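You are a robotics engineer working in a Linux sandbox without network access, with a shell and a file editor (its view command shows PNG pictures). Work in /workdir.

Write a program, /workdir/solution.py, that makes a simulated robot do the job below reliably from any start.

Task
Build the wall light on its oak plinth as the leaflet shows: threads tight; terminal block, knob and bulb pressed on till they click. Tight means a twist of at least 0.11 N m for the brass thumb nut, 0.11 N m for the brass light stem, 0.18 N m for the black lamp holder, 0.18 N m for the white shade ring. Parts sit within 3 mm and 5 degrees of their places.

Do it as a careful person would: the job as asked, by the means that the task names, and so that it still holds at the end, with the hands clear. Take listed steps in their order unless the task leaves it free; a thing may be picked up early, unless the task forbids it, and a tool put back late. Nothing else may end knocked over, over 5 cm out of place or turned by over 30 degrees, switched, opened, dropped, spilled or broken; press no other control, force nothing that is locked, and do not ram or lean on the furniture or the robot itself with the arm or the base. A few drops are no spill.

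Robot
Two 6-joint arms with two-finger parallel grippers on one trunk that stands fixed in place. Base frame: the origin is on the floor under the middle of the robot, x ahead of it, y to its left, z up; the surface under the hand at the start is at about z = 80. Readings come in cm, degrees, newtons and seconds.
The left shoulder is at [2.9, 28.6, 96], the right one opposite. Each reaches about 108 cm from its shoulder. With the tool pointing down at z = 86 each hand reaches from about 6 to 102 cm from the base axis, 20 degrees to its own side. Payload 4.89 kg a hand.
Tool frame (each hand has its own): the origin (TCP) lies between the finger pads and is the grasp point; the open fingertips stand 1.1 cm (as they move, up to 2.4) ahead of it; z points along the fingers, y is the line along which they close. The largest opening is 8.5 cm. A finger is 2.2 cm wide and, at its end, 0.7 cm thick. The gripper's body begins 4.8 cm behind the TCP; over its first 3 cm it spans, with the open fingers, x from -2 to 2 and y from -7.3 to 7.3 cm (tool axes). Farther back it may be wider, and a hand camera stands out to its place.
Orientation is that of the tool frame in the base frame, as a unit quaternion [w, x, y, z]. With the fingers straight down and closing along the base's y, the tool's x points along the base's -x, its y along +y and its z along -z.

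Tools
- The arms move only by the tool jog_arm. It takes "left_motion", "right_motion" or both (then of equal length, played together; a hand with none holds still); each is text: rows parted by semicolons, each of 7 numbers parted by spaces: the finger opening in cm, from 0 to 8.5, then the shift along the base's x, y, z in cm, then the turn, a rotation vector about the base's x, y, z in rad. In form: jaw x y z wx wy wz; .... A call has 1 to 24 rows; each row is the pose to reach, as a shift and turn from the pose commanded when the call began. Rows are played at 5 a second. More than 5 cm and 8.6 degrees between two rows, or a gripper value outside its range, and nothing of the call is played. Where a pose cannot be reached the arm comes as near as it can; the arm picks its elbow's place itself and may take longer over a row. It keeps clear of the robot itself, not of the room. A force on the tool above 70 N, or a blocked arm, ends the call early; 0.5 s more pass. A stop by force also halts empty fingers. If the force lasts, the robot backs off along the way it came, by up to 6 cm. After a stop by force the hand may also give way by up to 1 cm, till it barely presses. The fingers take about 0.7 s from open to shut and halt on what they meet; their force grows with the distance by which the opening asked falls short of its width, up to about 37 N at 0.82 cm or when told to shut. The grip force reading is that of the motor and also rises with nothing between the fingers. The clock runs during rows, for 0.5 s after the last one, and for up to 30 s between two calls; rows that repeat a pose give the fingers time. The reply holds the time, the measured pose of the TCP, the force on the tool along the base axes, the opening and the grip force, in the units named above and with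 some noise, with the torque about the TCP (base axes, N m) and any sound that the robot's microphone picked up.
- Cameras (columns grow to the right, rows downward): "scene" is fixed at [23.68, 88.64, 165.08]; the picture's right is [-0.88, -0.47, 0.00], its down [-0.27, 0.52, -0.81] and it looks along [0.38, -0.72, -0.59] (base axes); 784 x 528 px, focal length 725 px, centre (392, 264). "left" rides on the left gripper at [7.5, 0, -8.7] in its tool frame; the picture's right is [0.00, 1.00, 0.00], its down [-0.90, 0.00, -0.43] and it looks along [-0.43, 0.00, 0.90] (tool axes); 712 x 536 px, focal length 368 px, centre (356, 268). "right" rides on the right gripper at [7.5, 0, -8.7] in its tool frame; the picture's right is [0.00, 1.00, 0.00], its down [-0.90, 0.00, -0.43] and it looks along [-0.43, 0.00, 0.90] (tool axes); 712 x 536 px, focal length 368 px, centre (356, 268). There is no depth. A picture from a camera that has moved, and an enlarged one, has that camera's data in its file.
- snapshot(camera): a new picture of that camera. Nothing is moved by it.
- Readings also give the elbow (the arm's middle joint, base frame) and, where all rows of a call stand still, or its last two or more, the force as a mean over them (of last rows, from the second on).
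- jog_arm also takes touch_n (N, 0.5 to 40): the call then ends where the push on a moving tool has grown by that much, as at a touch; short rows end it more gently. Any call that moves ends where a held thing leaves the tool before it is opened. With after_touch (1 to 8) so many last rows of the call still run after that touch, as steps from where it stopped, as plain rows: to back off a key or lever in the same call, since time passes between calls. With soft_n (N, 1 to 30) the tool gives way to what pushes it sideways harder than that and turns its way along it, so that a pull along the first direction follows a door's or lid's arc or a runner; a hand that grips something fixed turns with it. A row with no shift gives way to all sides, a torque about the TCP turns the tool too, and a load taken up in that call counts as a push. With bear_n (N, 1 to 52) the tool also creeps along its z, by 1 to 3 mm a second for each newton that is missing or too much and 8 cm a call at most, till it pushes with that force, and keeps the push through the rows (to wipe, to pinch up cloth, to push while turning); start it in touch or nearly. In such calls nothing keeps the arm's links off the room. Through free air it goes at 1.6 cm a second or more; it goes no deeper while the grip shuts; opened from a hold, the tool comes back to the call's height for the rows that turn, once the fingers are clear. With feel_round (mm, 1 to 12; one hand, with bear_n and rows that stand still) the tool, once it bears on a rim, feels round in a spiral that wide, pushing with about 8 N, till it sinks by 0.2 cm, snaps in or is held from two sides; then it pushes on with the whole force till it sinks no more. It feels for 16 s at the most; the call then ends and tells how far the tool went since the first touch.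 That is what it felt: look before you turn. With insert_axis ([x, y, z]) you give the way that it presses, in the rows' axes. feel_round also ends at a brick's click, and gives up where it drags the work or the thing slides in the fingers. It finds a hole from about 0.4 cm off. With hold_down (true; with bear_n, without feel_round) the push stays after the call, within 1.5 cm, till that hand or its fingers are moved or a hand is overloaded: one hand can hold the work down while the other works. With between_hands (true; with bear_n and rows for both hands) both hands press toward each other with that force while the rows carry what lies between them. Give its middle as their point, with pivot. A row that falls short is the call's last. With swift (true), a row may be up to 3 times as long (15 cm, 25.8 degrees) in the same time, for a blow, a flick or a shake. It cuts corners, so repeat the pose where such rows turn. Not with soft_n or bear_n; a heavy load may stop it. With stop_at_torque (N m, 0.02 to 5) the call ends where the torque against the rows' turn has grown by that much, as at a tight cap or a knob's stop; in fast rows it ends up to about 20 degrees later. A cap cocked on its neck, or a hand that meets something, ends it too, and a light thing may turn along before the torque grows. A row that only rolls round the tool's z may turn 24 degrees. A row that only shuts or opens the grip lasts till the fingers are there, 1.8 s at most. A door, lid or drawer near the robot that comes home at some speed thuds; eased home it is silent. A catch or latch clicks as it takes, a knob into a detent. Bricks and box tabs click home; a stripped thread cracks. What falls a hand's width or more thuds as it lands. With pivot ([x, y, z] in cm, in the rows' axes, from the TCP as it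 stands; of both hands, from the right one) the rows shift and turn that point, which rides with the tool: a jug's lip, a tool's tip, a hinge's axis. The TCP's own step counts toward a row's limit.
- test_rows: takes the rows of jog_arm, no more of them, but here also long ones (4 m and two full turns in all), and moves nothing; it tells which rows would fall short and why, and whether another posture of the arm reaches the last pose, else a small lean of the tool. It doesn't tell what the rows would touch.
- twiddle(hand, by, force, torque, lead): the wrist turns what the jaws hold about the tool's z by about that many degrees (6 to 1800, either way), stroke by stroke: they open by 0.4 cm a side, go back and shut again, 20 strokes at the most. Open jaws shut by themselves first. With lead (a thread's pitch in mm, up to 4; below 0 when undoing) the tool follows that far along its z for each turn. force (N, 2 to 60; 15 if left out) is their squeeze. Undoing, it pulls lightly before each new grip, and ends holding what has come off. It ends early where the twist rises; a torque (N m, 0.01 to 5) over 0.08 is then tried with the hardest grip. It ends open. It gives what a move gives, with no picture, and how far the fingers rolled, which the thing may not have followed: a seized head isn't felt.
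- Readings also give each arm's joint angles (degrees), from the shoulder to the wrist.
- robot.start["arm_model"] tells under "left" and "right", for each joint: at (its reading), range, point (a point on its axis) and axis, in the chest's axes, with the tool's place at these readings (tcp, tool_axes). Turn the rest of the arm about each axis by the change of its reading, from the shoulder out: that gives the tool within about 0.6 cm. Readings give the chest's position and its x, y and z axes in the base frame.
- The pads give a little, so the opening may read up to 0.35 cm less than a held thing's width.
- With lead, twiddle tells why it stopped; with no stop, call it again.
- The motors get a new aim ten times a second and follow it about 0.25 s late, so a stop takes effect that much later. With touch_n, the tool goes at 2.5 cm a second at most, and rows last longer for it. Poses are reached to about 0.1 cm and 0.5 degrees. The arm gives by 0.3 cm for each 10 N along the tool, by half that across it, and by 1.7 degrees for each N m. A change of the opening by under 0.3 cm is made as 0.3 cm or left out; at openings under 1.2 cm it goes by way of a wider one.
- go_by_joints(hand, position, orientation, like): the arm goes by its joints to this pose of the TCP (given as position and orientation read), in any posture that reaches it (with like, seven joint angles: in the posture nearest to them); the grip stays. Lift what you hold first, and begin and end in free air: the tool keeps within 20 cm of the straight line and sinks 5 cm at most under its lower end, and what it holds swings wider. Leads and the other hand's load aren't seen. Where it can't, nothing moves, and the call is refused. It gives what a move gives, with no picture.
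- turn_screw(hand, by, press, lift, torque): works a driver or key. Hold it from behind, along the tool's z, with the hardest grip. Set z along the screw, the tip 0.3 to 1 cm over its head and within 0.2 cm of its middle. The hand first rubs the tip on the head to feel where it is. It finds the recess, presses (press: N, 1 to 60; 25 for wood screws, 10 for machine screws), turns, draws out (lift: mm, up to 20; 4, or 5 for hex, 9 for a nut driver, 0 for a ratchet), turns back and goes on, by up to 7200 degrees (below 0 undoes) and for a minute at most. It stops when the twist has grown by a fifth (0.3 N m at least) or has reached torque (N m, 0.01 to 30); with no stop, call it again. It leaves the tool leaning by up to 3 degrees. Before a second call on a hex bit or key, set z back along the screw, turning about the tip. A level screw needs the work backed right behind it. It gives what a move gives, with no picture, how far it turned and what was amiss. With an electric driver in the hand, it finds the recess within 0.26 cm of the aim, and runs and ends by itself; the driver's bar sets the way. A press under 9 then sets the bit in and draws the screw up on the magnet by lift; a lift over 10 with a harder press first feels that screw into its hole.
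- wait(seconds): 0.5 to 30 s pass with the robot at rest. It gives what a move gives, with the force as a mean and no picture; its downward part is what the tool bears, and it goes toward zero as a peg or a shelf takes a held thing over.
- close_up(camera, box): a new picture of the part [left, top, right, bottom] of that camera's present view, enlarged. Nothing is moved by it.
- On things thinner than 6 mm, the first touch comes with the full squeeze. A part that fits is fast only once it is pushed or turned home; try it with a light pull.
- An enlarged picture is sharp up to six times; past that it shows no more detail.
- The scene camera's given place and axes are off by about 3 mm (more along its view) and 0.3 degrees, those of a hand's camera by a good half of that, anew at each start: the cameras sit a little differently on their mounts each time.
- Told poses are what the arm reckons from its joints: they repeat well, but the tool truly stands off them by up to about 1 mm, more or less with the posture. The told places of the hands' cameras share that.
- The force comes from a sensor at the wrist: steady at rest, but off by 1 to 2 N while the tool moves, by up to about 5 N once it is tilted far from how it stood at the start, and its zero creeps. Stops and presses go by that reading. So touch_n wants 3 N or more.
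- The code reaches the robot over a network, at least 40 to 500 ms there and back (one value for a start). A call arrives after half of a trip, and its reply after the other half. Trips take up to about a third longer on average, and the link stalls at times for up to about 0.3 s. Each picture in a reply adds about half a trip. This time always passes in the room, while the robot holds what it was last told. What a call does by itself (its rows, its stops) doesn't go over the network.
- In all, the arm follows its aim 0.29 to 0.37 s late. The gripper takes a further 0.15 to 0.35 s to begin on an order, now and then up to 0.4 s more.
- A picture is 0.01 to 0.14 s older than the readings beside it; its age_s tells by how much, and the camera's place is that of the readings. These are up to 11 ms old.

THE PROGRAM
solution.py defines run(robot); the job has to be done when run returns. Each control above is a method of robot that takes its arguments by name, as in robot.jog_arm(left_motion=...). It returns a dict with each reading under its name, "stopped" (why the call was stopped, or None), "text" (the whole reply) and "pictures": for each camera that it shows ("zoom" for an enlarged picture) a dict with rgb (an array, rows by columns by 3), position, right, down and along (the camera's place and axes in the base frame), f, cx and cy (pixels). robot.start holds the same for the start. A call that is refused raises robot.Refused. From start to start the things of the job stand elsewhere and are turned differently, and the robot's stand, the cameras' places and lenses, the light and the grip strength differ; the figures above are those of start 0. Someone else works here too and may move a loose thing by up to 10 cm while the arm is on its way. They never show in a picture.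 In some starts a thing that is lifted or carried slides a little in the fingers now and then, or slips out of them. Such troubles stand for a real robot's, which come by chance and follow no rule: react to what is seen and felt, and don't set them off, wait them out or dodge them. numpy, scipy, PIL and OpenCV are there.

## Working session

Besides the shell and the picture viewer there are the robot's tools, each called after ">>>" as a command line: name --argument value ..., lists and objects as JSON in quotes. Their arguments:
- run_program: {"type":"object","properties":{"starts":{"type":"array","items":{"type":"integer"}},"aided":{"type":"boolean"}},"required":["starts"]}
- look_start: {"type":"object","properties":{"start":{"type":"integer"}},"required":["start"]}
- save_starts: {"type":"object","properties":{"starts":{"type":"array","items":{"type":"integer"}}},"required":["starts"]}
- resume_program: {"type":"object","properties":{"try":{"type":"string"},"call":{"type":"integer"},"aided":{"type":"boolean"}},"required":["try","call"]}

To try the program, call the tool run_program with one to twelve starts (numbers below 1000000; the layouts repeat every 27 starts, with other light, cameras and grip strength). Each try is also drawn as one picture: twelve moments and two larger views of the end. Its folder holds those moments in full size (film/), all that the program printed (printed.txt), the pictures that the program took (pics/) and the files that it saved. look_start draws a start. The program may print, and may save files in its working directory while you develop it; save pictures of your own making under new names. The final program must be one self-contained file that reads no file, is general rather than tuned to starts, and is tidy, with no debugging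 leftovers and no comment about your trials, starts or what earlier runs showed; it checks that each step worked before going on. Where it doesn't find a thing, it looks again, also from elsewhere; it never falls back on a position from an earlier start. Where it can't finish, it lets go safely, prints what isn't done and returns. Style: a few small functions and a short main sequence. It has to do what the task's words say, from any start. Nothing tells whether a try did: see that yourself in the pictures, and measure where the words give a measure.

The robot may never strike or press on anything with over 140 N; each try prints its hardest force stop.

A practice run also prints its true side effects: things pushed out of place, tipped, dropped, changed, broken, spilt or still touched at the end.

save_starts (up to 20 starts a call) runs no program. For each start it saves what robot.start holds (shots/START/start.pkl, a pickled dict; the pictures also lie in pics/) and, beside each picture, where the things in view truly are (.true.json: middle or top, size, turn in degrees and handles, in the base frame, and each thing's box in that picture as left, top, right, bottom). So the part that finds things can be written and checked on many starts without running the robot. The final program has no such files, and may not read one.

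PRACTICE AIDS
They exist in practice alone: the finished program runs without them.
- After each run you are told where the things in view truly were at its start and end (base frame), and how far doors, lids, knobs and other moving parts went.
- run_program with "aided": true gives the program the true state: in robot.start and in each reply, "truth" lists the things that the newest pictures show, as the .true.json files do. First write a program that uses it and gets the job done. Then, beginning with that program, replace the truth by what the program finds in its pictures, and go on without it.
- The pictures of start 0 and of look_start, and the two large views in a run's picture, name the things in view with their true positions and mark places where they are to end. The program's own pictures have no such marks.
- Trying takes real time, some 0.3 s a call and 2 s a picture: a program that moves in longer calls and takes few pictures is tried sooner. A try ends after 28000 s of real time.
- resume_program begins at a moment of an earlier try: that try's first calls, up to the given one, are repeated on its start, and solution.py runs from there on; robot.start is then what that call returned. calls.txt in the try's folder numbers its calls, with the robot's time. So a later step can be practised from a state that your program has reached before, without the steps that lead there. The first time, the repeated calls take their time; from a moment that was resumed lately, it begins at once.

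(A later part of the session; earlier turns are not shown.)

```bash
cd /workdir; python3 dev/lg.py 029 278 425 560 | sed -E 's/(TEST#[0-9]+ )+/TEST.. /g' | cut -c1-250 | head -170
```

```text
#425 t806 r2045 fit 55 check_hold cup score 0.61 len 41.7 p[86.14 -7.69 94.84] tilt 0.6 dir 150 yaw -14.7 moved [0.05 0.01 0.08] 0.4 deg
#425 t806 r2045 fit 56 check_hold cup score 0.61 len 41.6 p[86.14 -7.69 94.86] tilt 0.6 dir 141 yaw -14.7 moved [0.05 0.   0.1 ] 0.4 deg
#425 t806 r2046 fit 57 aim_at_place stem score 0.57 len 26.8 p[86.04 -7.73 87.21] tilt 0.0 dir 0 yaw 90.1 moved [-0.01 -0.03  0.11] 0.0 deg
#425 t806 r2046 > lower right
  #426 t809 r n3 [0.00 -0.08 -0.05 -0.07 0.01 0.01 -0.00]  -> p[86.01, -7.75, 97.2] tilt0.5 j6 -1 gap4.40 g41 F[-0.1, 0.2, -1.5] M[-0.03, 0.0, -0.04]  
  #427 t812 r n12 [0.00 0.00 0.00 -2.57 0.00 0.00 0.00] {touch_n: 3} -> p[86.01, -7.71, 95.14] tilt0.5 j6 -1 gap4.40 g41 F[-0.2, -0.1, -0.5] M[0.0, -0.02, -0.05] stopped in row 12 (right hand): the force on the tool changed by as much as was asked; t
  #428 t814 r n5 [0.00 0.00 0.00 0.00 0.00 0.00 0.00] {bear_n: 4, } -> p[86.01, -7.71, 95.14] tilt0.4 j6 -1 gap4.40 g41 F[-0.1, -0.4, 4.4] M[0.0, -0.04, -0.04]  
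#428 t814 r2065 < lower None height 0.08 off [ 0.03 -0.01]
#428 t814 r2065 > let_go right
  #429 t816 r n1 [5.40 0.00 0.00 0.00 0.00 0.00 0.00]  -> p[86.01, -7.71, 95.15] tilt0.5 j6 -1 gap5.36 g0 F[-0.2, -0.2, -0.6] M[0.02, -0.02, -0.05]  
  #430 t818 r n4 [5.40 0.02 -0.01 2.55 0.00 0.00 0.00]  -> p[86.01, -7.82, 97.41] tilt0.5 j6 -1 gap5.36 g0 F[-0.7, -0.3, -1.3] M[0.03, -0.07, -0.04]  
#430 t818 r2073 > verify right cup
#431 t818 r2075 fit 58 verify cup score 0.73 len 43.6 p[86.02 -7.73 92.72] tilt 0.2 dir 141 yaw 90.1 moved [-0.02  0.01  0.12] 0.2 deg
#431 t818 r2075 > complete holder
#431 t818 r2075 > free_hands
#431 t818 r2075 > locate holder
#431 t818 r2075 > examine right holder
  #433 t822 r n10 [8.50 -7.89 -18.84 -8.08 -0.00 -0.01 -0.27]  -> p[78.1, -26.64, 89.34] tilt0.3 j6 2 gap8.53 g0 F[-0.3, 0.5, -1.3] M[-0.07, -0.03, -0.04]  
  #436 t824 r n4 [8.50 0.00 5.40 0.00 0.00 0.00 0.00]  -> p[78.09, -21.17, 89.39] tilt0.3 j6 6 gap8.53 g0 F[-0.9, 0.1, -1.7] M[-0.03, -0.12, -0.03]  
#437 t824 r2091 identify 59 holder score 0.63 len 96.6 p[ 76.51 -24.12  80.95] tilt 0.1 dir 35 yaw -0.0 mid [ 76.51 -24.11  83.2 ]
#437 t824 r2091 fit 60 settle holder score 0.61 len 96.6 p[ 76.52 -24.11  80.92] tilt 0.0 dir 0 yaw -0.0 moved [0.01 0.   0.02] 0.0 deg
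#437 t824 r2091 seen p[ 76.52 -24.11  80.92] tilt 0.0 dir 0 yaw -0.0
#437 t824 r2091 > pick holder
#437 t824 r2091 > best_grasp holder
#437 t824 r2091 grasp right incline 0 width 2.8 shallow False open 4.4 direct True
  #439 t829 r n3 [4.40 -1.57 -2.94 -0.10 -0.00 0.00 0.00]  -> p[76.5, -24.2, 89.27] tilt0.1 j6 4 gap4.43 g0 F[0.3, 0.3, -1.7] M[-0.05, 0.05, -0.03]  
  #440 t832 r n8 [4.40 0.00 0.00 -3.20 0.00 0.00 0.00] {touch_n: 6} -> p[76.52, -24.16, 86.06] tilt0.1 j6 4 gap4.43 g0 F[-1.2, 0.3, -0.6] M[-0.06, -0.15, -0.04]  
  #441 t834 r n1 [0.00 0.00 0.00 0.00 0.00 0.00 0.00]  -> p[76.52, -24.16, 86.08] tilt0.1 j6 4 gap2.76 g41 F[-1.2, 0.3, -0.2] M[-0.05, -0.16, -0.03]  
  #442 t836 r n5 [0.00 0.00 0.00 3.20 0.00 0.00 0.00]  -> p[76.5, -24.15, 89.25] tilt0.1 j6 4 gap2.76 g41 F[0.2, 0.7, -1.7] M[-0.1, 0.03, -0.04]  
#442 t836 r2109 > aim_at_place right
  #444 t840 r n11 [0.00 13.86 17.55 12.65 0.06 -0.20 0.26]  -> p[90.39, -6.63, 101.93] tilt11.7 j6 -1 gap2.76 g41 F[0.2, -0.4, -1.1] M[0.03, 0.0, -0.02]  
  #447 t842 r n4 [0.00 -4.34 -1.17 -2.00 -0.08 0.19 -0.00]  -> p[86.02, -7.79, 99.94] tilt0.3 j6 -1 gap2.76 g41 F[-0.3, 0.3, -0.8] M[-0.04, -0.04, -0.02]  
#448 t842 r2128 fit 61 check_hold holder score 0.61 len 39.3 p[85.98 -7.77 94.83] tilt 0.5 dir -34 yaw 14.8 moved [-0.01  0.    0.06] 0.2 deg
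#448 t842 r2128 fit 62 check_hold holder score 0.61 len 39.1 p[85.98 -7.77 94.84] tilt 0.6 dir -38 yaw 14.8 moved [-0.02  0.    0.07] 0.2 deg
#448 t842 r2128 fit 63 aim_at_place stem score 0.58 len 5.7 p[86.04 -7.74 87.18] tilt 0.0 dir 0 yaw 90.1 moved [ 0.   -0.    0.08] 0.0 deg
#448 t842 r2128 > lower right
  #449 t845 r n3 [0.00 0.02 0.06 -0.06 -0.01 -0.01 0.01]  -> p[86.1, -7.73, 99.85] tilt0.4 j6 -1 gap2.76 g41 F[-0.4, 0.6, -1.1] M[-0.11, -0.06, -0.02]  
  #450 t847 r n9 [0.00 0.00 0.00 -1.97 0.00 0.00 0.00] {touch_n: 3} -> p[86.06, -7.72, 98.39] tilt0.3 j6 -1 gap2.76 g41 F[-0.8, 1.7, -2.6] M[0.01, -0.09, -0.03] stopped in row 8 (right hand): the force on the tool changed by as much as was asked; the
  #451 t849 r n5 [0.00 0.00 0.00 0.00 0.00 0.00 0.00] {bear_n: 4, } -> p[86.05, -7.72, 98.39] tilt0.4 j6 -1 gap2.76 g42 F[-0.3, 1.1, 3.6] M[-0.03, -0.03, -0.02]  
#451 t849 r2144 < lower None height 0.48 off [ 0.01 -0.03]
#451 t849 r2144 > screw right
  #452 t852 r n9 [0.00 -0.03 0.00 -0.04 0.01 -0.00 -2.81] {stop_at_torque: 0.135} -> p[86.07, -7.71, 98.34] tilt0.2 j6 160 gap2.76 g41 F[0.8, 0.9, 4.3] M[0.19, 0.04, -0.01]  
  #453 t854 r n1 [3.60 0.00 0.00 0.00 0.00 0.00 0.00]  -> p[86.07, -7.72, 98.34] tilt0.3 j6 160 gap3.63 g0 F[-1.2, 0.1, -1.1] M[-0.02, -0.17, -0.03]  
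  #454 t858 r n16 [3.60 -0.01 0.03 -0.00 -0.02 0.01 5.58]  -> p[86.02, -7.67, 98.09] tilt0.5 j6 -160 gap3.63 g0 F[-0.2, 0.7, -1.0] M[-0.12, 0.01, -0.04]  
  #455 t860 r n3 [3.60 0.02 -0.07 -0.02 -0.01 0.01 0.00]  -> p[86.04, -7.75, 98.04] tilt0.3 j6 -160 gap3.63 g1 F[0.2, 1.1, 0.4] M[-0.06, 0.03, -0.03]  
  #456 t861 r n1 [0.00 0.00 0.00 0.00 0.00 0.00 0.00]  -> p[86.04, -7.69, 98.18] tilt0.1 j6 -160 gap2.76 g41 F[-0.2, 1.6, 1.8] M[-0.04, 0.0, -0.03]  
  #457 t865 r n16 [0.00 0.00 0.00 -0.09 0.01 -0.00 -5.58] {stop_at_torque: 0.135} -> p[86.04, -7.71, 98.1] tilt0.2 j6 160 gap2.76 g40 F[0.3, 1.0, 3.2] M[-0.09, 0.05, -0.01]  
  #458 t867 r n1 [3.60 0.00 0.00 0.00 0.00 0.00 0.00]  -> p[86.05, -7.71, 98.1] tilt0.1 j6 160 gap3.60 g0 F[-0.3, 0.8, -1.7] M[-0.11, -0.03, -0.05]  
  #459 t871 r n16 [3.60 -0.00 0.01 -0.00 -0.01 0.01 5.58]  -> p[86.08, -7.69, 98.05] tilt0.4 j6 -160 gap3.60 g1 F[-0.4, 0.4, 2.1] M[-0.01, -0.04, -0.05]  
  #460 t873 r n3 [3.60 0.01 -0.03 -0.03 0.00 0.00 -0.00]  -> p[86.09, -7.71, 98.05] tilt0.2 j6 -160 gap3.63 g0 F[-1.2, 1.7, 2.0] M[0.04, -0.05, -0.04]  
  #461 t875 r n1 [0.00 0.00 0.00 0.00 0.00 0.00 0.00]  -> p[86.04, -7.73, 98.15] tilt0.1 j6 -160 gap2.73 g37 F[1.0, 0.9, 5.0] M[-0.06, 0.06, -0.02]  
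  #462 t880 r n16 [0.00 0.01 -0.01 -0.09 0.00 0.00 -5.59] {stop_at_torque: 0.135} -> p[86.1, -7.73, 98.06] tilt0.0 j6 160 gap2.73 g38 F[-0.5, 1.4, 3.8] M[0.12, -0.12, -0.02]  
  #463 t882 r n1 [3.60 0.00 0.00 0.00 0.00 0.00 0.00]  -> p[86.1, -7.73, 98.06] tilt0.0 j6 160 gap3.56 g0 F[-0.4, 0.0, -2.2] M[-0.01, -0.05, -0.05]  
  #464 t886 r n16 [3.60 0.01 0.04 0.00 0.00 0.00 5.58]  -> p[86.05, -7.72, 98.04] tilt0.3 j6 -160 gap3.60 g1 F[-0.3, 1.8, 1.1] M[0.02, 0.09, -0.05]  
  #465 t887 r n3 [3.60 -0.01 -0.03 0.09 0.00 0.00 0.00]  -> p[86.05, -7.72, 98.04] tilt0.3 j6 -160 gap3.60 g0 F[-0.7, 1.5, 1.2] M[0.03, 0.06, -0.05]  
  #466 t889 r n1 [0.00 0.00 0.00 0.00 0.00 0.00 0.00]  -> p[86.05, -7.76, 98.14] tilt0.1 j6 -160 gap2.67 g37 F[0.2, 1.1, 2.5] M[-0.12, 0.03, -0.05]  
  #467 t894 r n16 [0.00 -0.02 -0.01 -0.09 0.00 0.00 -5.59] {stop_at_torque: 0.135} -> p[86.03, -7.78, 98.05] tilt0.2 j6 160 gap2.67 g38 F[0.3, 1.7, 4.2] M[-0.13, 0.05, -0.01]  
  #468 t896 r n1 [3.60 0.00 0.00 0.00 0.00 0.00 0.00]  -> p[86.03, -7.78, 98.05] tilt0.2 j6 160 gap3.60 g0 F[-0.2, 0.3, -1.8] M[-0.04, -0.02, -0.03]  
  #469 t900 r n16 [3.60 0.03 0.00 0.00 0.00 0.00 5.58]  -> p[86.08, -7.79, 97.83] tilt0.3 j6 -160 gap3.91 g16 F[-0.5, 0.0, -0.5] M[0.01, -0.09, -0.01]  
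  #470 t902 r n3 [3.60 -0.04 0.05 0.24 0.01 -0.00 0.00]  -> p[86.09, -7.76, 97.84] tilt0.3 j6 -160 gap3.91 g17 F[-0.5, -1.4, -6.5] M[-0.25, -0.23, -0.03]  
  #471 t904 r n1 [0.00 0.00 0.00 0.00 0.00 0.00 0.00]  -> p[86.11, -7.75, 97.86] tilt0.3 j6 -160 gap3.91 g40 F[-1.5, 0.4, -6.6] M[-0.3, -0.22, -0.05]  
  #472 t908 r n16 [0.00 0.02 0.01 -0.09 -0.01 -0.02 -5.58] {stop_at_torque: 0.135} -> p[86.14, -7.75, 97.79] tilt0.1 j6 160 gap3.91 g39 F[1.3, -0.5, -8.0] M[-0.13, -0.28, -0.02]  
  #473 t910 r n1 [3.60 0.00 0.00 0.00 0.00 0.00 0.00]  -> p[86.09, -7.72, 97.75] tilt0.1 j6 160 gap3.88 g21 F[-1.6, -0.1, -1.3] M[0.0, -0.08, -0.06]  
  #474 t915 r n16 [3.60 -0.03 0.01 0.00 0.01 0.02 5.58]  -> p[86.11, -7.77, 97.85] tilt0.3 j6 -160 gap3.91 g22 F[2.4, -1.2, -4.0] M[-0.26, -0.18, -0.07]  
  #475 t916 r n3 [3.60 -0.07 0.03 0.22 -0.00 0.00 0.00]  -> p[86.03, -7.68, 97.89] tilt0.3 j6 -160 gap3.91 g21 F[0.3, 0.3, -9.4] M[-0.04, -0.07, -0.05]  
  #476 t918 r n1 [0.00 0.00 0.00 0.00 0.00 0.00 0.00]  -> p[86.01, -7.72, 97.93] tilt0.2 j6 -160 gap3.88 g39 F[0.3, -0.1, -9.3] M[0.02, -0.04, -0.04]  
  #477 t922 r n16 [0.00 -0.01 0.00 -0.09 -0.02 -0.01 -5.58] {stop_at_torque: 0.135} -> p[86.04, -7.69, 97.83] tilt0.0 j6 160 gap3.88 g39 F[1.6, 0.2, -7.6] M[-0.01, -0.11, -0.03]  
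  #478 t924 r n1 [3.60 0.00 0.00 0.00 0.00 0.00 0.00]  -> p[86.08, -7.63, 97.74] tilt0.2 j6 160 gap3.91 g22 F[0.2, 0.6, -1.5] M[-0.07, -0.01, -0.05]  
  #479 t929 r n16 [3.60 0.00 0.00 0.00 0.01 0.01 5.58]  -> p[86.01, -7.69, 97.91] tilt0.3 j6 -160 gap3.91 g22 F[1.1, -0.6, -6.9] M[-0.09, -0.15, -0.06]  
  #480 t930 r n3 [3.60 0.03 -0.05 0.16 -0.00 -0.00 0.00]  -> p[86.04, -7.69, 97.94] tilt0.4 j6 -160 gap3.91 g21 F[-0.1, -1.1, -9.4] M[0.01, -0.02, -0.05]  
  #481 t932 r n1 [0.00 0.00 0.00 0.00 0.00 0.00 0.00]  -> p[86.01, -7.72, 97.97] tilt0.2 j6 -160 gap3.88 g39 F[-0.9, -0.5, -9.1] M[-0.08, -0.07, -0.03]  
  #482 t936 r n16 [0.00 -0.01 -0.01 -0.09 -0.03 0.01 -5.58] {stop_at_torque: 0.135} -> p[86.03, -7.76, 97.89] tilt0.2 j6 160 gap3.88 g39 F[1.1, -0.9, -9.6] M[-0.03, -0.09, -0.05]  
  #483 t940 r n1 [3.60 0.00 0.00 0.00 0.00 0.00 0.00]  -> p[86.06, -7.64, 97.77] tilt0.0 j6 160 gap3.91 g22 F[0.5, 0.9, -1.5] M[-0.08, 0.0, -0.05]  
  #484 t944 r n16 [3.60 0.00 0.00 0.00 0.00 0.00 5.58]  -> p[86.06, -7.77, 97.94] tilt0.5 j6 -160 gap3.88 g22 F[0.5, -0.2, -8.4] M[0.03, 0.0, -0.08]  
  #485 t945 r n3 [3.60 -0.02 0.03 0.13 -0.01 0.00 0.00]  -> p[86.04, -7.73, 98.03] tilt0.2 j6 -160 gap3.88 g22 F[0.1, -0.3, -9.5] M[0.2, -0.16, -0.03]  
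  #486 t947 r n1 [0.00 0.00 0.00 0.00 0.00 0.00 0.00]  -> p[86.06, -7.74, 97.96] tilt0.1 j6 -160 gap3.88 g39 F[0.6, 0.7, -9.3] M[0.02, -0.02, -0.04]  
  #487 t951 r n16 [0.00 0.00 0.00 -0.09 0.00 0.01 -5.58] {stop_at_torque: 0.135} -> p[86.04, -7.75, 97.94] tilt0.3 j6 160 gap3.88 g39 F[0.8, -0.1, -8.9] M[0.15, 0.0, -0.02]  
  #488 t954 r n1 [3.60 0.00 0.00 0.00 0.00 0.00 0.00]  -> p[86.14, -7.73, 97.78] tilt0.3 j6 160 gap3.88 g22 F[1.9, 0.5, -2.4] M[0.04, -0.06, -0.03]  
  #489 t958 r n16 [3.60 0.00 -0.00 0.00 -0.02 0.00 5.58]  -> p[86.03, -7.72, 97.92] tilt0.3 j6 -160 gap3.88 g22 F[-0.8, 0.3, -8.5] M[-0.08, -0.13, -0.08]  
  #490 t960 r n3 [3.60 0.01 -0.02 0.15 -0.00 -0.00 0.00]  -> p[85.98, -7.75, 98.06] tilt0.2 j6 -160 gap3.88 g22 F[-0.7, -0.1, -9.2] M[0.11, -0.11, -0.04]  
  #491 t961 r n1 [0.00 0.00 0.00 0.00 0.00 0.00 0.00]  -> p[86.06, -7.74, 98.11] tilt0.2 j6 -160 gap3.88 g40 F[-0.5, 0.2, -9.6] M[0.06, -0.09, -0.04]  
  #492 t965 r n16 [0.00 0.01 -0.02 -0.09 0.00 0.00 -5.59] {stop_at_torque: 0.135} -> p[86.01, -7.76, 98.04] tilt0.4 j6 160 gap3.88 g39 F[-0.1, 0.3, -9.5] M[0.06, -0.11, -0.02]  
  #493 t968 r n1 [3.60 0.00 0.00 0.00 0.00 0.00 0.00]  -> p[86.01, -7.75, 97.85] tilt0.3 j6 160 gap3.88 g22 F[1.2, 1.6, -7.5] M[-0.01, 0.0, -0.01]  
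  #494 t972 r n16 [3.60 0.00 0.00 0.00 -0.03 -0.01 5.58]  -> p[86.04, -7.79, 97.96] tilt0.2 j6 -160 gap3.88 g21 F[-0.8, 0.0, -10.3] M[-0.01, -0.1, -0.06]  
  #495 t973 r n3 [3.60 0.00 0.05 0.11 -0.00 0.00 0.00]  -> p[86.04, -7.72, 98.08] tilt0.3 j6 -160 gap3.88 g22 F[-0.5, -0.5, -9.3] M[0.16, -0.04, -0.04]  
  #496 t975 r n1 [0.00 0.00 0.00 0.00 0.00 0.00 0.00]  -> p[86.05, -7.75, 98.08] tilt0.2 j6 -160 gap3.88 g39 F[-0.8, -0.3, -9.8] M[0.05, -0.11, -0.06]  
  #497 t979 r n16 [0.00 -0.00 -0.02 -0.09 0.00 0.00 -5.59] {stop_at_torque: 0.135} -> p[86.0, -7.75, 98.05] tilt0.3 j6 160 gap3.88 g39 F[-1.0, 0.4, -9.1] M[-0.08, -0.18, -0.01]  
  #498 t983 r n1 [3.60 0.00 0.00 0.00 0.00 0.00 0.00]  -> p[85.98, -7.78, 98.0] tilt0.4 j6 160 gap3.88 g20 F[-0.4, 0.6, -3.5] M[-0.09, -0.12, -0.04]  
  #499 t987 r n16 [3.60 -0.01 -0.02 0.00 0.00 0.00 5.58]  -> p[86.05, -7.75, 98.26] tilt0.0 j6 -160 gap3.88 g20 F[-0.3, 0.2, -9.0] M[0.08, -0.24, -0.08]  
  #500 t988 r n3 [3.60 -0.01 0.01 -0.19 0.00 0.00 0.00]  -> p[86.01, -7.8, 98.04] tilt0.2 j6 -160 gap3.88 g20 F[-0.3, 0.4, -9.2] M[0.01, -0.12, -0.06]  
  #501 t990 r n1 [0.00 0.00 0.00 0.00 0.00 0.00 0.00]  -> p[85.97, -7.71, 98.02] tilt0.4 j6 -160 gap3.88 g39 F[0.0, -0.4, -8.6] M[0.05, -0.19, -0.07]  
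#501 t990 r2538 ! screw it does not come tight
#501 t990 r2538 > free_hands
#501 t990 r2538 > let_go right
  #502 t994 r n1 [3.80 0.00 0.00 0.00 0.00 0.00 0.00]  -> p[86.04, -7.66, 97.86] tilt0.3 j6 -160 gap3.88 g2 F[-1.0, 0.6, 1.6] M[-0.06, -0.17, -0.08]  
  #503 t996 r n5 [3.80 -0.01 0.01 3.20 0.01 -0.03 -0.00]  -> p[85.91, -7.78, 101.27] tilt1.8 j6 -160 gap3.81 g0 F[-0.5, 0.3, -1.4] M[-0.06, -0.09, -0.04]  
#503 t996 r2551 > locate holder
#503 t996 r2551 > examine right holder
  #505 t1002 r n21 [8.50 2.76 -1.49 -0.02 0.17 0.03 -2.52]  -> p[88.73, -9.25, 101.24] tilt5.8 j6 -18 gap8.53 g0 F[-0.4, 0.0, -1.0] M[-0.03, -0.07, -0.02]  
  #508 t1005 r n4 [8.50 -2.70 4.68 0.00 -0.01 0.03 0.00]  -> p[85.98, -4.53, 101.27] tilt3.8 j6 -14 gap8.53 g0 F[-0.7, -0.7, -1.3] M[0.08, -0.11, -0.03]  
#509 t1005 r2567 identify 64 holder score 0.65 len 95.6 p[86.   -7.68 93.22] tilt 0.3 dir 44 yaw -0.0 mid [86.01 -7.67 95.47]
#509 t1005 r2567 fit 65 settle holder score 0.65 len 95.5 p[86.01 -7.66 93.23] tilt 0.0 dir 0 yaw -0.0 moved [0.   0.   0.01] 0.0 deg
#509 t1005 r2567 seen p[86.01 -7.66 93.23] tilt 0.0 dir 0 yaw -0.0
#509 t1005 r2567 > pick holder
#509 t1005 r2567 > best_grasp holder
#509 t1005 r2567 grasp right incline -10 width 2.8 shallow False open 4.4 direct False
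  #511 t1009 r n3 [4.40 -0.80 -3.55 0.46 0.06 -0.09 0.00]  -> p[85.22, -8.12, 101.71] tilt9.9 j6 -17 gap4.43 g0 F[-0.2, -0.4, -1.0] M[0.05, -0.06, -0.02]  
  #512 t1012 r n8 [4.40 0.48 0.28 -3.15 0.00 0.00 0.00] {touch_n: 6} -> p[85.69, -7.85, 98.6] tilt9.9 j6 -16 gap4.43 g0 F[-0.5, 0.1, -0.6] M[-0.03, -0.09, -0.02]  
  #513 t1014 r n1 [0.00 0.00 0.00 0.00 0.00 0.00 0.00]  -> p[85.69, -7.86, 98.62] tilt9.9 j6 -16 gap2.76 g41 F[-0.8, 0.2, -0.4] M[-0.07, -0.14, -0.02]  
#513 t1014 r2581 > screw right
  #514 t1018 r n15 [0.00 0.25 0.62 -0.03 0.00 0.00 -1.77] {stop_at_torque: 0.135} -> p[85.89, -7.25, 98.58] tilt9.9 j6 89 gap2.76 g41 F[0.1, -0.1, 1.4] M[-0.15, -0.02, -0.01]  
  #515 t1020 r n1 [3.60 0.00 0.00 0.00 0.00 0.00 0.00]  -> p[85.88, -7.24, 98.53] tilt9.9 j6 89 gap3.63 g0 F[-0.3, 0.2, -1.9] M[-0.12, -0.04, -0.04]  
  #516 t1026 r n24 [3.60 0.25 -0.72 0.00 -0.00 -0.00 3.19]  -> p[86.21, -7.91, 98.53] tilt9.7 j6 -100 gap3.63 g0 F[-0.5, -0.1, -1.3] M[0.06, -0.05, -0.04]  
  #517 t1028 r n3 [3.60 0.10 0.05 0.00 0.00 0.00 0.28]  -> p[86.14, -8.01, 98.43] tilt9.6 j6 -116 gap3.63 g0 F[-0.9, 0.1, -2.1] M[0.02, -0.11, -0.04]  
  #518 t1029 r n3 [3.60 0.12 -0.08 -0.20 0.00 0.01 -0.11]  -> p[86.39, -7.98, 98.37] tilt10.2 j6 -110 gap3.63 g0 F[-0.6, 0.7, -1.4] M[-0.07, -0.07, -0.02]  
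  #519 t1031 r n1 [0.00 0.00 0.00 0.00 0.00 0.00 0.00]  -> p[86.32, -8.02, 98.4] tilt10.3 j6 -110 gap2.73 g40 F[-3.7, -1.2, -1.1] M[-0.05, -0.04, -0.02]  
  #520 t1038 r n24 [0.00 -0.68 0.61 -0.05 -0.00 0.00 -3.13] {stop_at_torque: 0.135} -> p[85.79, -7.32, 98.35] tilt10.2 j6 74 gap2.73 g41 F[3.3, 3.2, 1.5] M[-0.06, 0.03, 0.01]  
  #521 t1040 r n3 [0.00 0.10 0.08 -0.00 -0.00 0.00 -0.28] {stop_at_torque: 0.135} -> p[85.88, -7.27, 98.34] tilt10.2 j6 91 gap2.73 g41 F[3.0, 2.9, 2.0] M[-0.09, -0.13, 0.04]  
  #522 t1042 r n1 [3.60 0.00 0.00 0.00 0.00 0.00 0.00]  -> p[85.89, -7.27, 98.34] tilt10.2 j6 91 gap3.60 g0 F[-1.0, 0.8, -0.9] M[-0.16, -0.13, -0.01]  
  #523 t1048 r n24 [3.60 0.48 -0.78 0.00 -0.00 0.00 3.10]  -> p[86.32, -8.05, 98.32] tilt10.0 j6 -93 gap3.60 g0 F[-0.8, -0.1, -1.9] M[0.06, -0.11, -0.05]  
  #524 t1049 r n4 [3.60 0.14 0.13 0.00 -0.00 0.00 0.41]  -> p[86.29, -7.98, 98.23] tilt10.0 j6 -114 gap3.60 g0 F[-0.3, -0.3, -2.1] M[0.08, -0.04, -0.05]  
  #525 t1051 r n3 [3.60 -0.03 -0.11 -0.00 0.00 0.00 -0.07]  -> p[86.21, -8.13, 98.2] tilt9.9 j6 -110 gap3.60 g0 F[-0.9, 0.4, -2.2] M[0.01, -0.1, -0.06]  
  #526 t1052 r n1 [0.00 0.00 0.00 0.00 0.00 0.00 0.00]  -> p[86.26, -8.09, 98.23] tilt9.9 j6 -110 gap2.76 g41 F[2.6, 1.7, -1.5] M[0.06, -0.09, -0.04]  
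  #527 t1060 r n24 [0.00 -0.41 0.67 -0.05 -0.00 0.00 -3.13] {stop_at_torque: 0.135} -> p[85.9, -7.4, 98.19] tilt10.1 j6 75 gap2.76 g41 F[-0.1, 3.3, -1.5] M[0.28, -0.18, 0.03]  
  #528 t1062 r n3 [0.00 0.10 0.04 -0.00 0.00 -0.00 -0.28] {stop_at_torque: 0.135} -> p[85.92, -7.37, 98.18] tilt10.0 j6 91 gap2.76 g41 F[2.5, 3.3, -1.6] M[-0.08, -0.04, 0.02]  
  #529 t1064 r n1 [3.60 0.00 0.00 0.00 0.00 0.00 0.00]  -> p[85.93, -7.37, 98.19] tilt10.0 j6 91 gap3.60 g0 F[-0.7, 0.8, -1.7] M[-0.16, -0.09, -0.04]  
  #530 t1070 r n24 [3.60 0.24 -0.77 0.00 -0.00 0.00 3.10]  -> p[86.16, -8.17, 98.16] tilt10.3 j6 -93 gap3.60 g0 F[-0.2, -0.7, -2.0] M[0.15, -0.03, -0.01]  
  #531 t1072 r n4 [3.60 0.15 0.08 0.00 -0.00 -0.00 0.41]  -> p[86.24, -8.14, 98.15] tilt10.2 j6 -116 gap3.60 g0 F[-1.1, 0.6, -1.8] M[-0.04, -0.15, -0.04]  
  #532 t1074 r n3 [3.60 0.02 0.05 0.08 -0.01 0.00 -0.10]  -> p[86.29, -8.04, 98.26] tilt10.1 j6 -110 gap3.60 g0 F[-0.7, 0.4, -1.5] M[-0.02, -0.11, -0.04]  
  #533 t1075 r n1 [0.00 0.00 0.00 0.00 0.00 0.00 0.00]  -> p[86.29, -8.05, 98.28] tilt10.1 j6 -110 gap2.73 g41 F[-1.5, 0.1, -1.5] M[-0.05, -0.11, -0.04]  
  #534 t1083 r n24 [0.00 -0.53 0.64 -0.05 0.00 -0.00 -3.13] {stop_at_torque: 0.135} -> p[85.88, -7.5, 98.22] tilt10.2 j6 74 gap2.73 g41 F[2.3, -1.9, -2.2] M[-0.06, -0.06, -0.01]  
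  #535 t1085 r n3 [0.00 -0.02 0.16 -0.01 0.00 0.00 -0.28] {stop_at_torque: 0.135} -> p[85.92, -7.36, 98.21] tilt10.1 j6 91 gap2.73 g42 F[1.4, -2.3, -1.1] M[-0.23, -0.16, -0.01]  
  #536 t1086 r n1 [3.60 0.00 0.00 0.00 0.00 0.00 0.00]  -> p[85.9, -7.36, 98.21] tilt10.1 j6 91 gap3.60 g0 F[0.0, 0.1, -1.8] M[-0.12, 0.02, -0.04]  
  #537 t1092 r n24 [3.60 0.39 -0.83 0.00 -0.00 -0.00 3.10]  -> p[86.12, -8.07, 98.14] tilt9.8 j6 -93 gap3.60 g0 F[-0.6, 0.4, -1.7] M[-0.02, -0.08, -0.04]  
  #538 t1094 r n4 [3.60 0.28 0.01 0.07 0.00 0.00 0.41]  -> p[86.3, -8.13, 98.16] tilt10.1 j6 -114 gap3.60 g0 F[-1.1, -0.6, -1.5] M[0.11, -0.16, -0.05]  
  #539 t1096 r n3 [3.60 -0.04 0.04 0.07 -0.00 -0.00 -0.06]  -> p[86.21, -8.1, 98.3] tilt10.1 j6 -110 gap3.60 g0 F[-1.0, 0.4, -1.2] M[-0.03, -0.13, -0.05]  
  #540 t1097 r n1 [0.00 0.00 0.00 0.00 0.00 0.00 0.00]  -> p[86.26, -8.09, 98.3] tilt10.1 j6 -110 gap2.76 g40 F[0.2, 1.3, -1.4] M[-0.01, -0.19, -0.07]  
  #541 t1106 r n24 [0.00 -0.40 0.74 -0.05 -0.00 0.00 -3.13] {stop_at_torque: 0.135} -> p[85.8, -7.32, 98.24] tilt10.1 j6 74 gap2.76 g41 F[-0.2, 0.9, -1.6] M[-0.07, 0.01, 0.01]  
  #542 t1107 r n3 [0.00 0.11 0.04 -0.00 0.00 -0.00 -0.28] {stop_at_torque: 0.135} -> p[85.92, -7.28, 98.25] tilt9.8 j6 91 gap2.76 g41 F[-1.8, 2.5, -1.5] M[-0.01, -0.14, 0.03]  
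  #543 t1109 r n1 [3.60 0.00 0.00 0.00 0.00 0.00 0.00]  -> p[85.92, -7.29, 98.26] tilt9.8 j6 91 gap3.60 g0 F[-0.9, 0.2, -1.7] M[-0.09, -0.12, -0.01]  
  #544 t1115 r n24 [3.60 0.13 -0.73 0.00 0.00 -0.00 3.10]  -> p[86.04, -8.02, 98.17] tilt10.1 j6 -93 gap3.60 g0 F[-1.2, -0.2, -1.2] M[0.07, -0.16, -0.05]  
  #545 t1116 r n4 [3.60 0.14 0.05 0.00 -0.00 -0.00 0.41]  -> p[86.15, -8.01, 98.17] tilt9.9 j6 -117 gap3.60 g0 F[-1.0, 0.6, -0.9] M[-0.05, -0.14, -0.03]  
  #546 t1118 r n3 [3.60 0.02 -0.11 0.05 0.00 0.00 -0.11]  -> p[86.26, -8.04, 98.25] tilt10.0 j6 -111 gap3.60 g0 F[-0.2, -0.6, -2.1] M[0.16, 0.0, -0.03]  
  #547 t1120 r n1 [0.00 0.00 0.00 0.00 0.00 0.00 0.00]  -> p[86.27, -8.04, 98.27] tilt10.0 j6 -111 gap2.76 g41 F[0.4, -0.3, -1.4] M[0.12, -0.02, -0.04]  
  #548 t1125 r n24 [0.00 -0.41 0.78 -0.05 -0.00 0.00 -3.13] {stop_at_torque: 0.135} -> p[85.81, -7.34, 98.22] tilt10.0 j6 74 gap2.76 g41 F[-0.4, 0.5, -1.2] M[-0.13, 0.0, 0.01]  
  #549 t1127 r n3 [0.00 0.11 0.04 -0.00 0.00 -0.00 -0.28] {stop_at_torque: 0.135} -> p[85.93, -7.31, 98.21] tilt9.9 j6 91 gap2.76 g42 F[0.3, 0.3, -1.1] M[-0.15, 0.08, -0.03]  
  #550 t1128 r n1 [3.60 0.00 0.00 0.00 0.00 0.00 0.00]  -> p[85.93, -7.32, 98.2] tilt9.9 j6 91 gap3.63 g0 F[0.5, 0.8, -0.9] M[-0.16, 0.09, -0.03]  
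  #551 t1134 r n24 [3.60 0.18 -0.89 0.00 -0.00 0.00 3.10]  -> p[86.08, -8.14, 98.22] tilt10.2 j6 -93 gap3.63 g0 F[-0.7, 0.2, -0.8] M[-0.01, -0.1, -0.02]  
  #552 t1136 r n4 [3.60 0.17 0.07 0.00 0.00 0.00 0.41]  -> p[86.23, -8.12, 98.16] tilt10.0 j6 -117 gap3.63 g0 F[-0.5, 0.4, -1.3] M[-0.02, -0.05, -0.04]  
  #553 t1138 r n3 [3.60 -0.05 -0.00 0.05 -0.00 -0.00 -0.11]  -> p[86.24, -8.1, 98.3] tilt10.0 j6 -111 gap3.63 g0 F[-1.2, 0.5, -1.8] M[-0.04, -0.15, -0.05]  
  #554 t1140 r n1 [0.00 0.00 0.00 0.00 0.00 0.00 0.00]  -> p[86.26, -8.08, 98.33] tilt10.0 j6 -111 gap2.76 g41 F[0.6, 1.5, -0.7] M[-0.02, -0.18, -0.06]  
  #555 t1148 r n24 [0.00 -0.40 0.72 -0.05 -0.00 0.00 -3.13] {stop_at_torque: 0.135} -> p[85.81, -7.33, 98.28] tilt10.0 j6 74 gap2.76 g41 F[-2.2, 3.5, -0.9] M[-0.06, -0.07, 0.01]  
  #556 t1150 r n3 [0.00 0.11 0.04 -0.00 -0.00 0.00 -0.28] {stop_at_torque: 0.135} -> p[85.92, -7.3, 98.28] tilt9.9 j6 91 gap2.76 g41 F[0.4, 3.1, -1.9] M[-0.05, 0.08, 0.05]  
  #557 t1151 r n1 [3.60 0.00 0.00 0.00 0.00 0.00 0.00]  -> p[85.92, -7.36, 98.2] tilt9.9 j6 91 gap3.60 g0 F[-1.3, 0.2, -1.6] M[-0.09, -0.17, 0.0]  
  #558 t1157 r n24 [3.60 0.15 -0.85 0.00 0.00 0.00 3.10]  -> p[86.09, -8.18, 98.17] tilt10.1 j6 -93 gap3.60 g0 F[-0.1, -0.2, -1.7] M[0.06, -0.01, -0.02]  
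  #559 t1159 r n4 [3.60 0.18 0.07 0.11 -0.00 -0.00 0.41]  -> p[86.22, -8.13, 98.32] tilt10.0 j6 -116 gap3.60 g0 F[-0.8, 0.2, -1.4] M[0.0, -0.07, -0.04]  
  #560 t1160 r n3 [3.60 -0.02 0.03 -0.05 -0.00 0.00 -0.11]  -> p[86.23, -8.11, 98.28] tilt10.1 j6 -110 gap3.60 g0 F[-1.0, -0.2, -1.3] M[0.06, -0.13, -0.07]  
```

```bash
cd /workdir; python3 dev/lg.py 029 292 322 350 | sed -E 's/(TEST#[0-9]+ )+/TEST.. /g' | cut -c1-250 | head -60; cat dev/p2_shapes.py | tail -60
```

```text
  #322 t710 l n1 [2.60 0.00 0.00 0.00 0.00 0.00 0.00]  -> p[86.12, 7.51, 92.29] tilt0.2 j6 -128 gap2.65 g0 F[0.7, -0.2, -1.0] M[0.02, 0.11, 0.02]  
  #323 t714 l n15 [2.60 0.00 0.00 -0.00 0.01 0.01 5.02]  -> p[86.12, 7.5, 92.31] tilt0.1 j6 160 gap2.65 g0 F[0.1, -0.4, 0.2] M[0.07, 0.02, 0.0]  
  #324 t716 l n3 [2.60 -0.04 -0.11 0.12 0.00 -0.00 -0.00]  -> p[86.09, 7.35, 92.36] tilt0.1 j6 160 gap2.65 g0 F[0.6, -0.4, -0.5] M[0.06, 0.09, 0.0]  
  #325 t718 l n1 [0.00 0.00 0.00 0.00 0.00 0.00 0.00]  -> p[86.11, 7.38, 92.37] tilt0.0 j6 160 gap1.80 g38 F[1.8, 0.8, 0.1] M[0.06, 0.13, 0.0]  
  #326 t720 l n3 [0.00 0.00 0.00 0.00 0.00 0.00 -0.09]  -> p[86.1, 7.38, 92.37] tilt0.1 j6 155 gap1.80 g38 F[0.6, -0.7, -0.6] M[0.12, 0.08, 0.15]  
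  #327 t722 l n3 [0.00 0.00 0.00 0.00 0.00 0.00 -0.09]  -> p[86.1, 7.37, 92.37] tilt0.1 j6 150 gap1.80 g38 F[0.7, -0.4, 0.0] M[0.04, 0.08, 0.18]  
  #328 t723 l n3 [0.00 0.00 0.00 0.00 0.00 0.00 -0.09]  -> p[86.1, 7.37, 92.36] tilt0.1 j6 146 gap1.80 g38 F[0.5, -0.4, 0.0] M[0.05, 0.1, 0.19]  
  #329 t725 l n3 [0.00 0.00 0.00 0.00 -0.00 -0.00 -0.09]  -> p[86.1, 7.35, 92.36] tilt0.0 j6 140 gap1.77 g37 F[1.1, -0.8, 0.4] M[0.04, 0.08, 0.21]  
#329 t725 r1739 < tighten True height 0.05 off [-0.05 -0.03]
#329 t725 r1739 > let_go left
  #330 t727 l n1 [2.80 0.00 0.00 0.00 0.00 0.00 0.00]  -> p[86.1, 7.35, 92.36] tilt0.0 j6 140 gap2.86 g0 F[0.6, -0.5, 0.2] M[0.08, 0.07, 0.01]  
  #331 t729 l n6 [2.80 0.00 0.01 5.37 0.00 0.00 0.00]  -> p[86.09, 7.44, 97.77] tilt0.1 j6 140 gap2.86 g0 F[0.9, -0.5, -0.3] M[0.07, 0.14, -0.01]  
#331 t729 r1746 > verify left stem
#332 t729 r1749 fit 41 verify stem score 0.61 len 20.1 p[86.05  7.36 87.19] tilt 0.3 dir -19 yaw 89.4 moved [-0.02 -0.04  0.09] 0.3 deg
#332 t729 r1749 > complete cup
#332 t729 r1749 > free_hands
#332 t729 r1749 > locate cup
#332 t729 r1749 > examine left cup
  #334 t736 l n15 [8.50 -0.80 29.13 -10.86 0.00 -0.00 -1.68]  -> p[85.31, 36.51, 86.85] tilt0.4 j6 24 gap8.53 g0 F[0.5, -1.0, 0.2] M[0.14, 0.09, 0.0]  
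  #337 t739 l n4 [8.50 -2.71 4.68 0.02 0.00 0.01 0.01]  -> p[82.55, 41.2, 86.96] tilt0.3 j6 21 gap8.53 g0 F[0.7, -0.8, 0.1] M[0.12, 0.09, 0.0]  
#338 t739 r1767 identify 42 cup score 0.66 len 86.6 p[82.56 38.01 80.39] tilt 12.1 dir 90 yaw 60.2 mid [82.56 38.15 81.03]
#338 t739 r1767 seen p[82.56 38.01 80.39] tilt 12.1 dir 90 yaw -90.2
#338 t739 r1767 > pick cup
#338 t739 r1767 > best_grasp cup
#338 t739 r1768 grasp left incline -10 width 4.4 shallow False open 6.0 direct False
  #340 t744 l n5 [6.00 -0.58 -2.66 -1.27 -0.11 -0.11 0.27]  -> p[82.01, 38.57, 85.67] tilt8.6 j6 36 gap6.05 g0 F[1.2, -0.5, -0.4] M[0.08, 0.17, 0.01]  
  #341 t746 l n7 [6.00 0.32 -0.23 -2.60 0.00 0.00 0.00] {touch_n: 6} -> p[82.33, 38.34, 83.04] tilt8.8 j6 36 gap6.05 g0 F[0.8, -0.4, 0.2] M[0.06, 0.12, 0.0]  
  #342 t749 l n1 [0.00 0.00 0.00 0.00 0.00 0.00 0.00]  -> p[82.33, 38.35, 83.06] tilt8.8 j6 36 gap4.35 g38 F[0.7, -0.3, 0.1] M[0.04, 0.11, 0.0]  
  #343 t751 l n4 [0.00 -0.32 0.23 2.61 0.00 0.00 0.00]  -> p[82.0, 38.57, 85.71] tilt8.8 j6 36 gap4.35 g38 F[0.6, -0.6, -0.4] M[0.09, 0.06, -0.01]  
#343 t751 r1787 > set_down left
  #345 t755 l n15 [0.00 -19.26 -22.94 -1.00 0.21 -0.06 -0.52]  -> p[62.76, 15.64, 88.32] tilt9.9 j6 29 gap2.28 g2 F[0.8, -0.6, -0.2] M[0.1, 0.08, 0.03] stopped in row 12 (left hand): the held thing left the tool 
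#345 t755 r1796 ! set_down the arm was stopped on its way
#345 t755 r1796 > free_hands
#345 t755 r1796 > set_down left
  #347 t758 l n5 [0.00 -6.05 -6.04 -3.62 -0.00 -0.00 0.00]  -> p[56.7, 9.6, 84.69] tilt10.0 j6 37 gap0.00 g27 F[0.7, -0.1, 0.3] M[0.04, 0.13, 0.01]  
#347 t758 r1800 ! set_down it slipped out of the fingers
#347 t758 r1800 > let_go left
  #348 t760 l n1 [5.40 0.00 0.00 0.00 0.00 0.00 0.00]  -> p[56.71, 9.61, 84.7] tilt10.0 j6 37 gap5.44 g0 F[0.6, 0.0, 0.0] M[0.02, 0.1, 0.02]  
  #349 t762 l n4 [5.40 -0.44 -0.12 2.59 0.00 0.00 0.00]  -> p[56.28, 9.46, 87.31] tilt10.0 j6 37 gap5.44 g0 F[0.9, -0.2, -0.4] M[0.04, 0.13, -0.01]  
#349 t762 r1805 > locate cup
#349 t762 r1805 > search_nearby cup
    return np.array(list(itertools.product(*zip(shape.low - margin, shape.high + margin))))


# ---------------------------------------------------------------- the kit

STUD, DIMMER, BOARD_TOP, PLINTH_TOP = 3.6, -8.73, 0.9, 3.1
SIGNS = list(itertools.product((-1, 1), repeat=2))
STUDS = [Turned([(0, 0), (0.25, 0), (0.25, 3.68), (0.15, 3.78), (0, 3.78)], (x, 0, 0)) for x in (-STUD, STUD)]
SHAPES = dict(
    block=Shape(Box((2.94, 1.8, 1.22), (0, 0, 0)), *[Box((0.66, 1.4, 0.18), (x, 0, 1.3)) for x in (-0.9, 0, 0.9)]),
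    rose=Shape(Turned([(0, 0), (5.5, 0), (5.5, 2.28), (5.2, 2.6), (1.2, 2.6), (1.2, 3.97), (0.48, 3.97), (0.48, 4.75), (0.4, 5), (0, 5)]),
               *[Turned([(0, 0), (0.32, 0), (0, 0.01)], (x, 0, 2.6)) for x in (-STUD, STUD)]),
    nut=Shape(Turned([(0, 1.2), (0.27, 1.2), (0.27, 0), (0.8, 0), (0.8, 1.4), (0.5, 1.7), (0, 1.7)])),
    knob=Shape(Turned([(0, 1.2), (0.32, 1.2), (0.32, 0), (1.4, 0), (1.4, 1.5), (1.2, 1.7), (0, 1.7)])),
    stem=Shape(Turned([(0, 1.1), (0.53, 1.1), (0.53, 0.1), (0.63, 0), (0.89, 0), (0.89, 5.43), (0.8, 5.51), (0.43, 5.51),
                       (0.43, 6.67), (0, 6.67)])),
    cup=Shape(Turned([(0.55, 0), (2.2, 0.2), (2.2, 1.3), (2.09, 1.3), (2.09, 0.3), (0.55, 0.18)])),
    holder=Shape(Turned([(0, 1.1), (0.53, 1.1), (0.53, 0), (1.4, 0), (1.4, 2.2), (2, 2.2), (2, 2.5), (1.4, 2.5), (1.4, 4.2),
                         (1.25, 4.5), (0.91, 4.5), (0.8, 4.37), (0.8, 3.3), (0, 3.3)])),
    shade=Shape(Turned([(1.47, 0), (7.02, 1.38), (7.2, 3), (7.06, 3), (6.9, 1.47), (1.47, 0.08)])),
    ring=Shape(Turned([(1.45, 0), (2.1, 0), (2.1, 1.1), (2, 1.2), (1.45, 1.2)])),
    bulb=Shape(Turned([(0, 0), (0.64, 0), (0.76, 0.12), (0.76, 1.4), (1.1, 1.4), (1.1, 2.2), (0, 2.2)]), Ball(2.25, 4.15 * Z)),
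    bracket=Shape(Box((8.8, 2.6, 0.15), (0, 0, 0)), *STUDS, *[Box((0.16, 1.8, 0.6), (x, 0, 0.15)) for x in (-1.66, 1.66)],
                  *[Box((1.0, 0.16, 0.45), (0, y, 0.15)) for y in (-1.06, 1.06)]),
    shaft=Shape(Turned([(0, 0), (0.88, 0), (0.88, 0.3), (0.3, 0.3), (0.3, 1.4), (0.2, 1.5), (0, 1.5)])),
    plinth=Shape(Box((18, 13, 2.2), (-2.5, 0, -2.2)), Box((8.8, 2.6, 0.15), (0, 0, 0)),
                 *[Box((1, 4, 0.9), (9.6 * a - 2.5, 5.6 * b, -2.2)) for a, b in SIGNS],
                 *[Box((3, 1, 0.9), (7.6 * a - 2.5, 7.1 * b, -2.2)) for a, b in SIGNS]),
    board=Shape(Box((62, 28, 0.9), (-2.5, 0, -3.1))),
    stands=Shape(Box((3, 3, 1.1), (-22.7, 9.45, -2.2)), Box((1, 1, 1.1), (24.55, 3.5, -2.2))),
)

# The lamp's frame lies on the plinth's top under the stem, with x pointing away from the dimmer.
PLACES = dict(board=(0, 0, 0), stands=(0, 0, 0), plinth=(0, 0, 0), bracket=(0, 0, 0), shaft=(DIMMER, 0, 0), block=(0, 0, 0.15),
              rose=(0, 0, 0), nut1=(STUD, 0, 2.6), nut2=(-STUD, 0, 2.6), knob=(DIMMER, 0, 0.35), stem=(0, 0, 4.0), cup=(0, 0, 9.5),
              holder=(0, 0, 9.7), shade=(0, 0, 12.2), ring=(0, 0, 12.35), bulb=(0, 0, 12.95))
STEPS = "block", "rose", "nut1", "nut2", "knob", "stem", "cup", "holder", "shade", "ring", "bulb"

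# width: between the fingers; tips: the fingertips' height over the foot in a grip from above;
# sides: their possible heights in a grip from the side, and depth: how far they then reach past the axis;
# base: what the part goes on; entry, rest: the foot's height over its place where it meets the base, and where it stops unforced.
Part = namedtuple("Part", "width tips sides depth base entry rest clicks pitch torque", defaults=(False, 0, 0))
PARTS = dict(
    block=Part(1.8, 0.6, (1.15, 0.3), 0.4, "bracket", 0.6, 0.15, clicks=True),
    rose=Part(2.4, 2.8, (), 0, "bracket", 1.5, 0),
    nut=Part(1.6, 0.6, (1.25, 0.4), 0.2, "rose", 1.2, 0.45, pitch=0.08, torque=0.11),
    knob=Part(2.8, 0.5, (1.25, 0.4), 0.5, "shaft", 1.15, 0.15, clicks=True),
    stem=Part(1.8, 2.8, (4.3, 3.1, 1.8), 0.3, "rose", 1.0, 0.35, pitch=0.1, torque=0.11),
    cup=Part(4.4, 0.35, (1.1, 0.3), 0.5, "stem", 1.2, 0),
    holder=Part(2.8, 2.8, (3.8, 0.9), 0.4, "stem", 1.0, 0.4, pitch=0.1, torque=0.18),
    shade=Part(0.45, 1.7, (), 0, "holder", 2.0, 0),
    ring=Part(4.2, 0.35, (1.1, 0.1), 0.5, "holder", 1.85, 0.6, pitch=0.2, torque=0.18),
    bulb=Part(4.5, 3.0, (4.15,), 1.1, "holder", 1.25, 0.15, clicks=True),
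)
KEYED = "block", "rose", "bracket", "plinth"
RIM_FLARE = 6.5


def kind(label):
    return label.rstrip("12")
```

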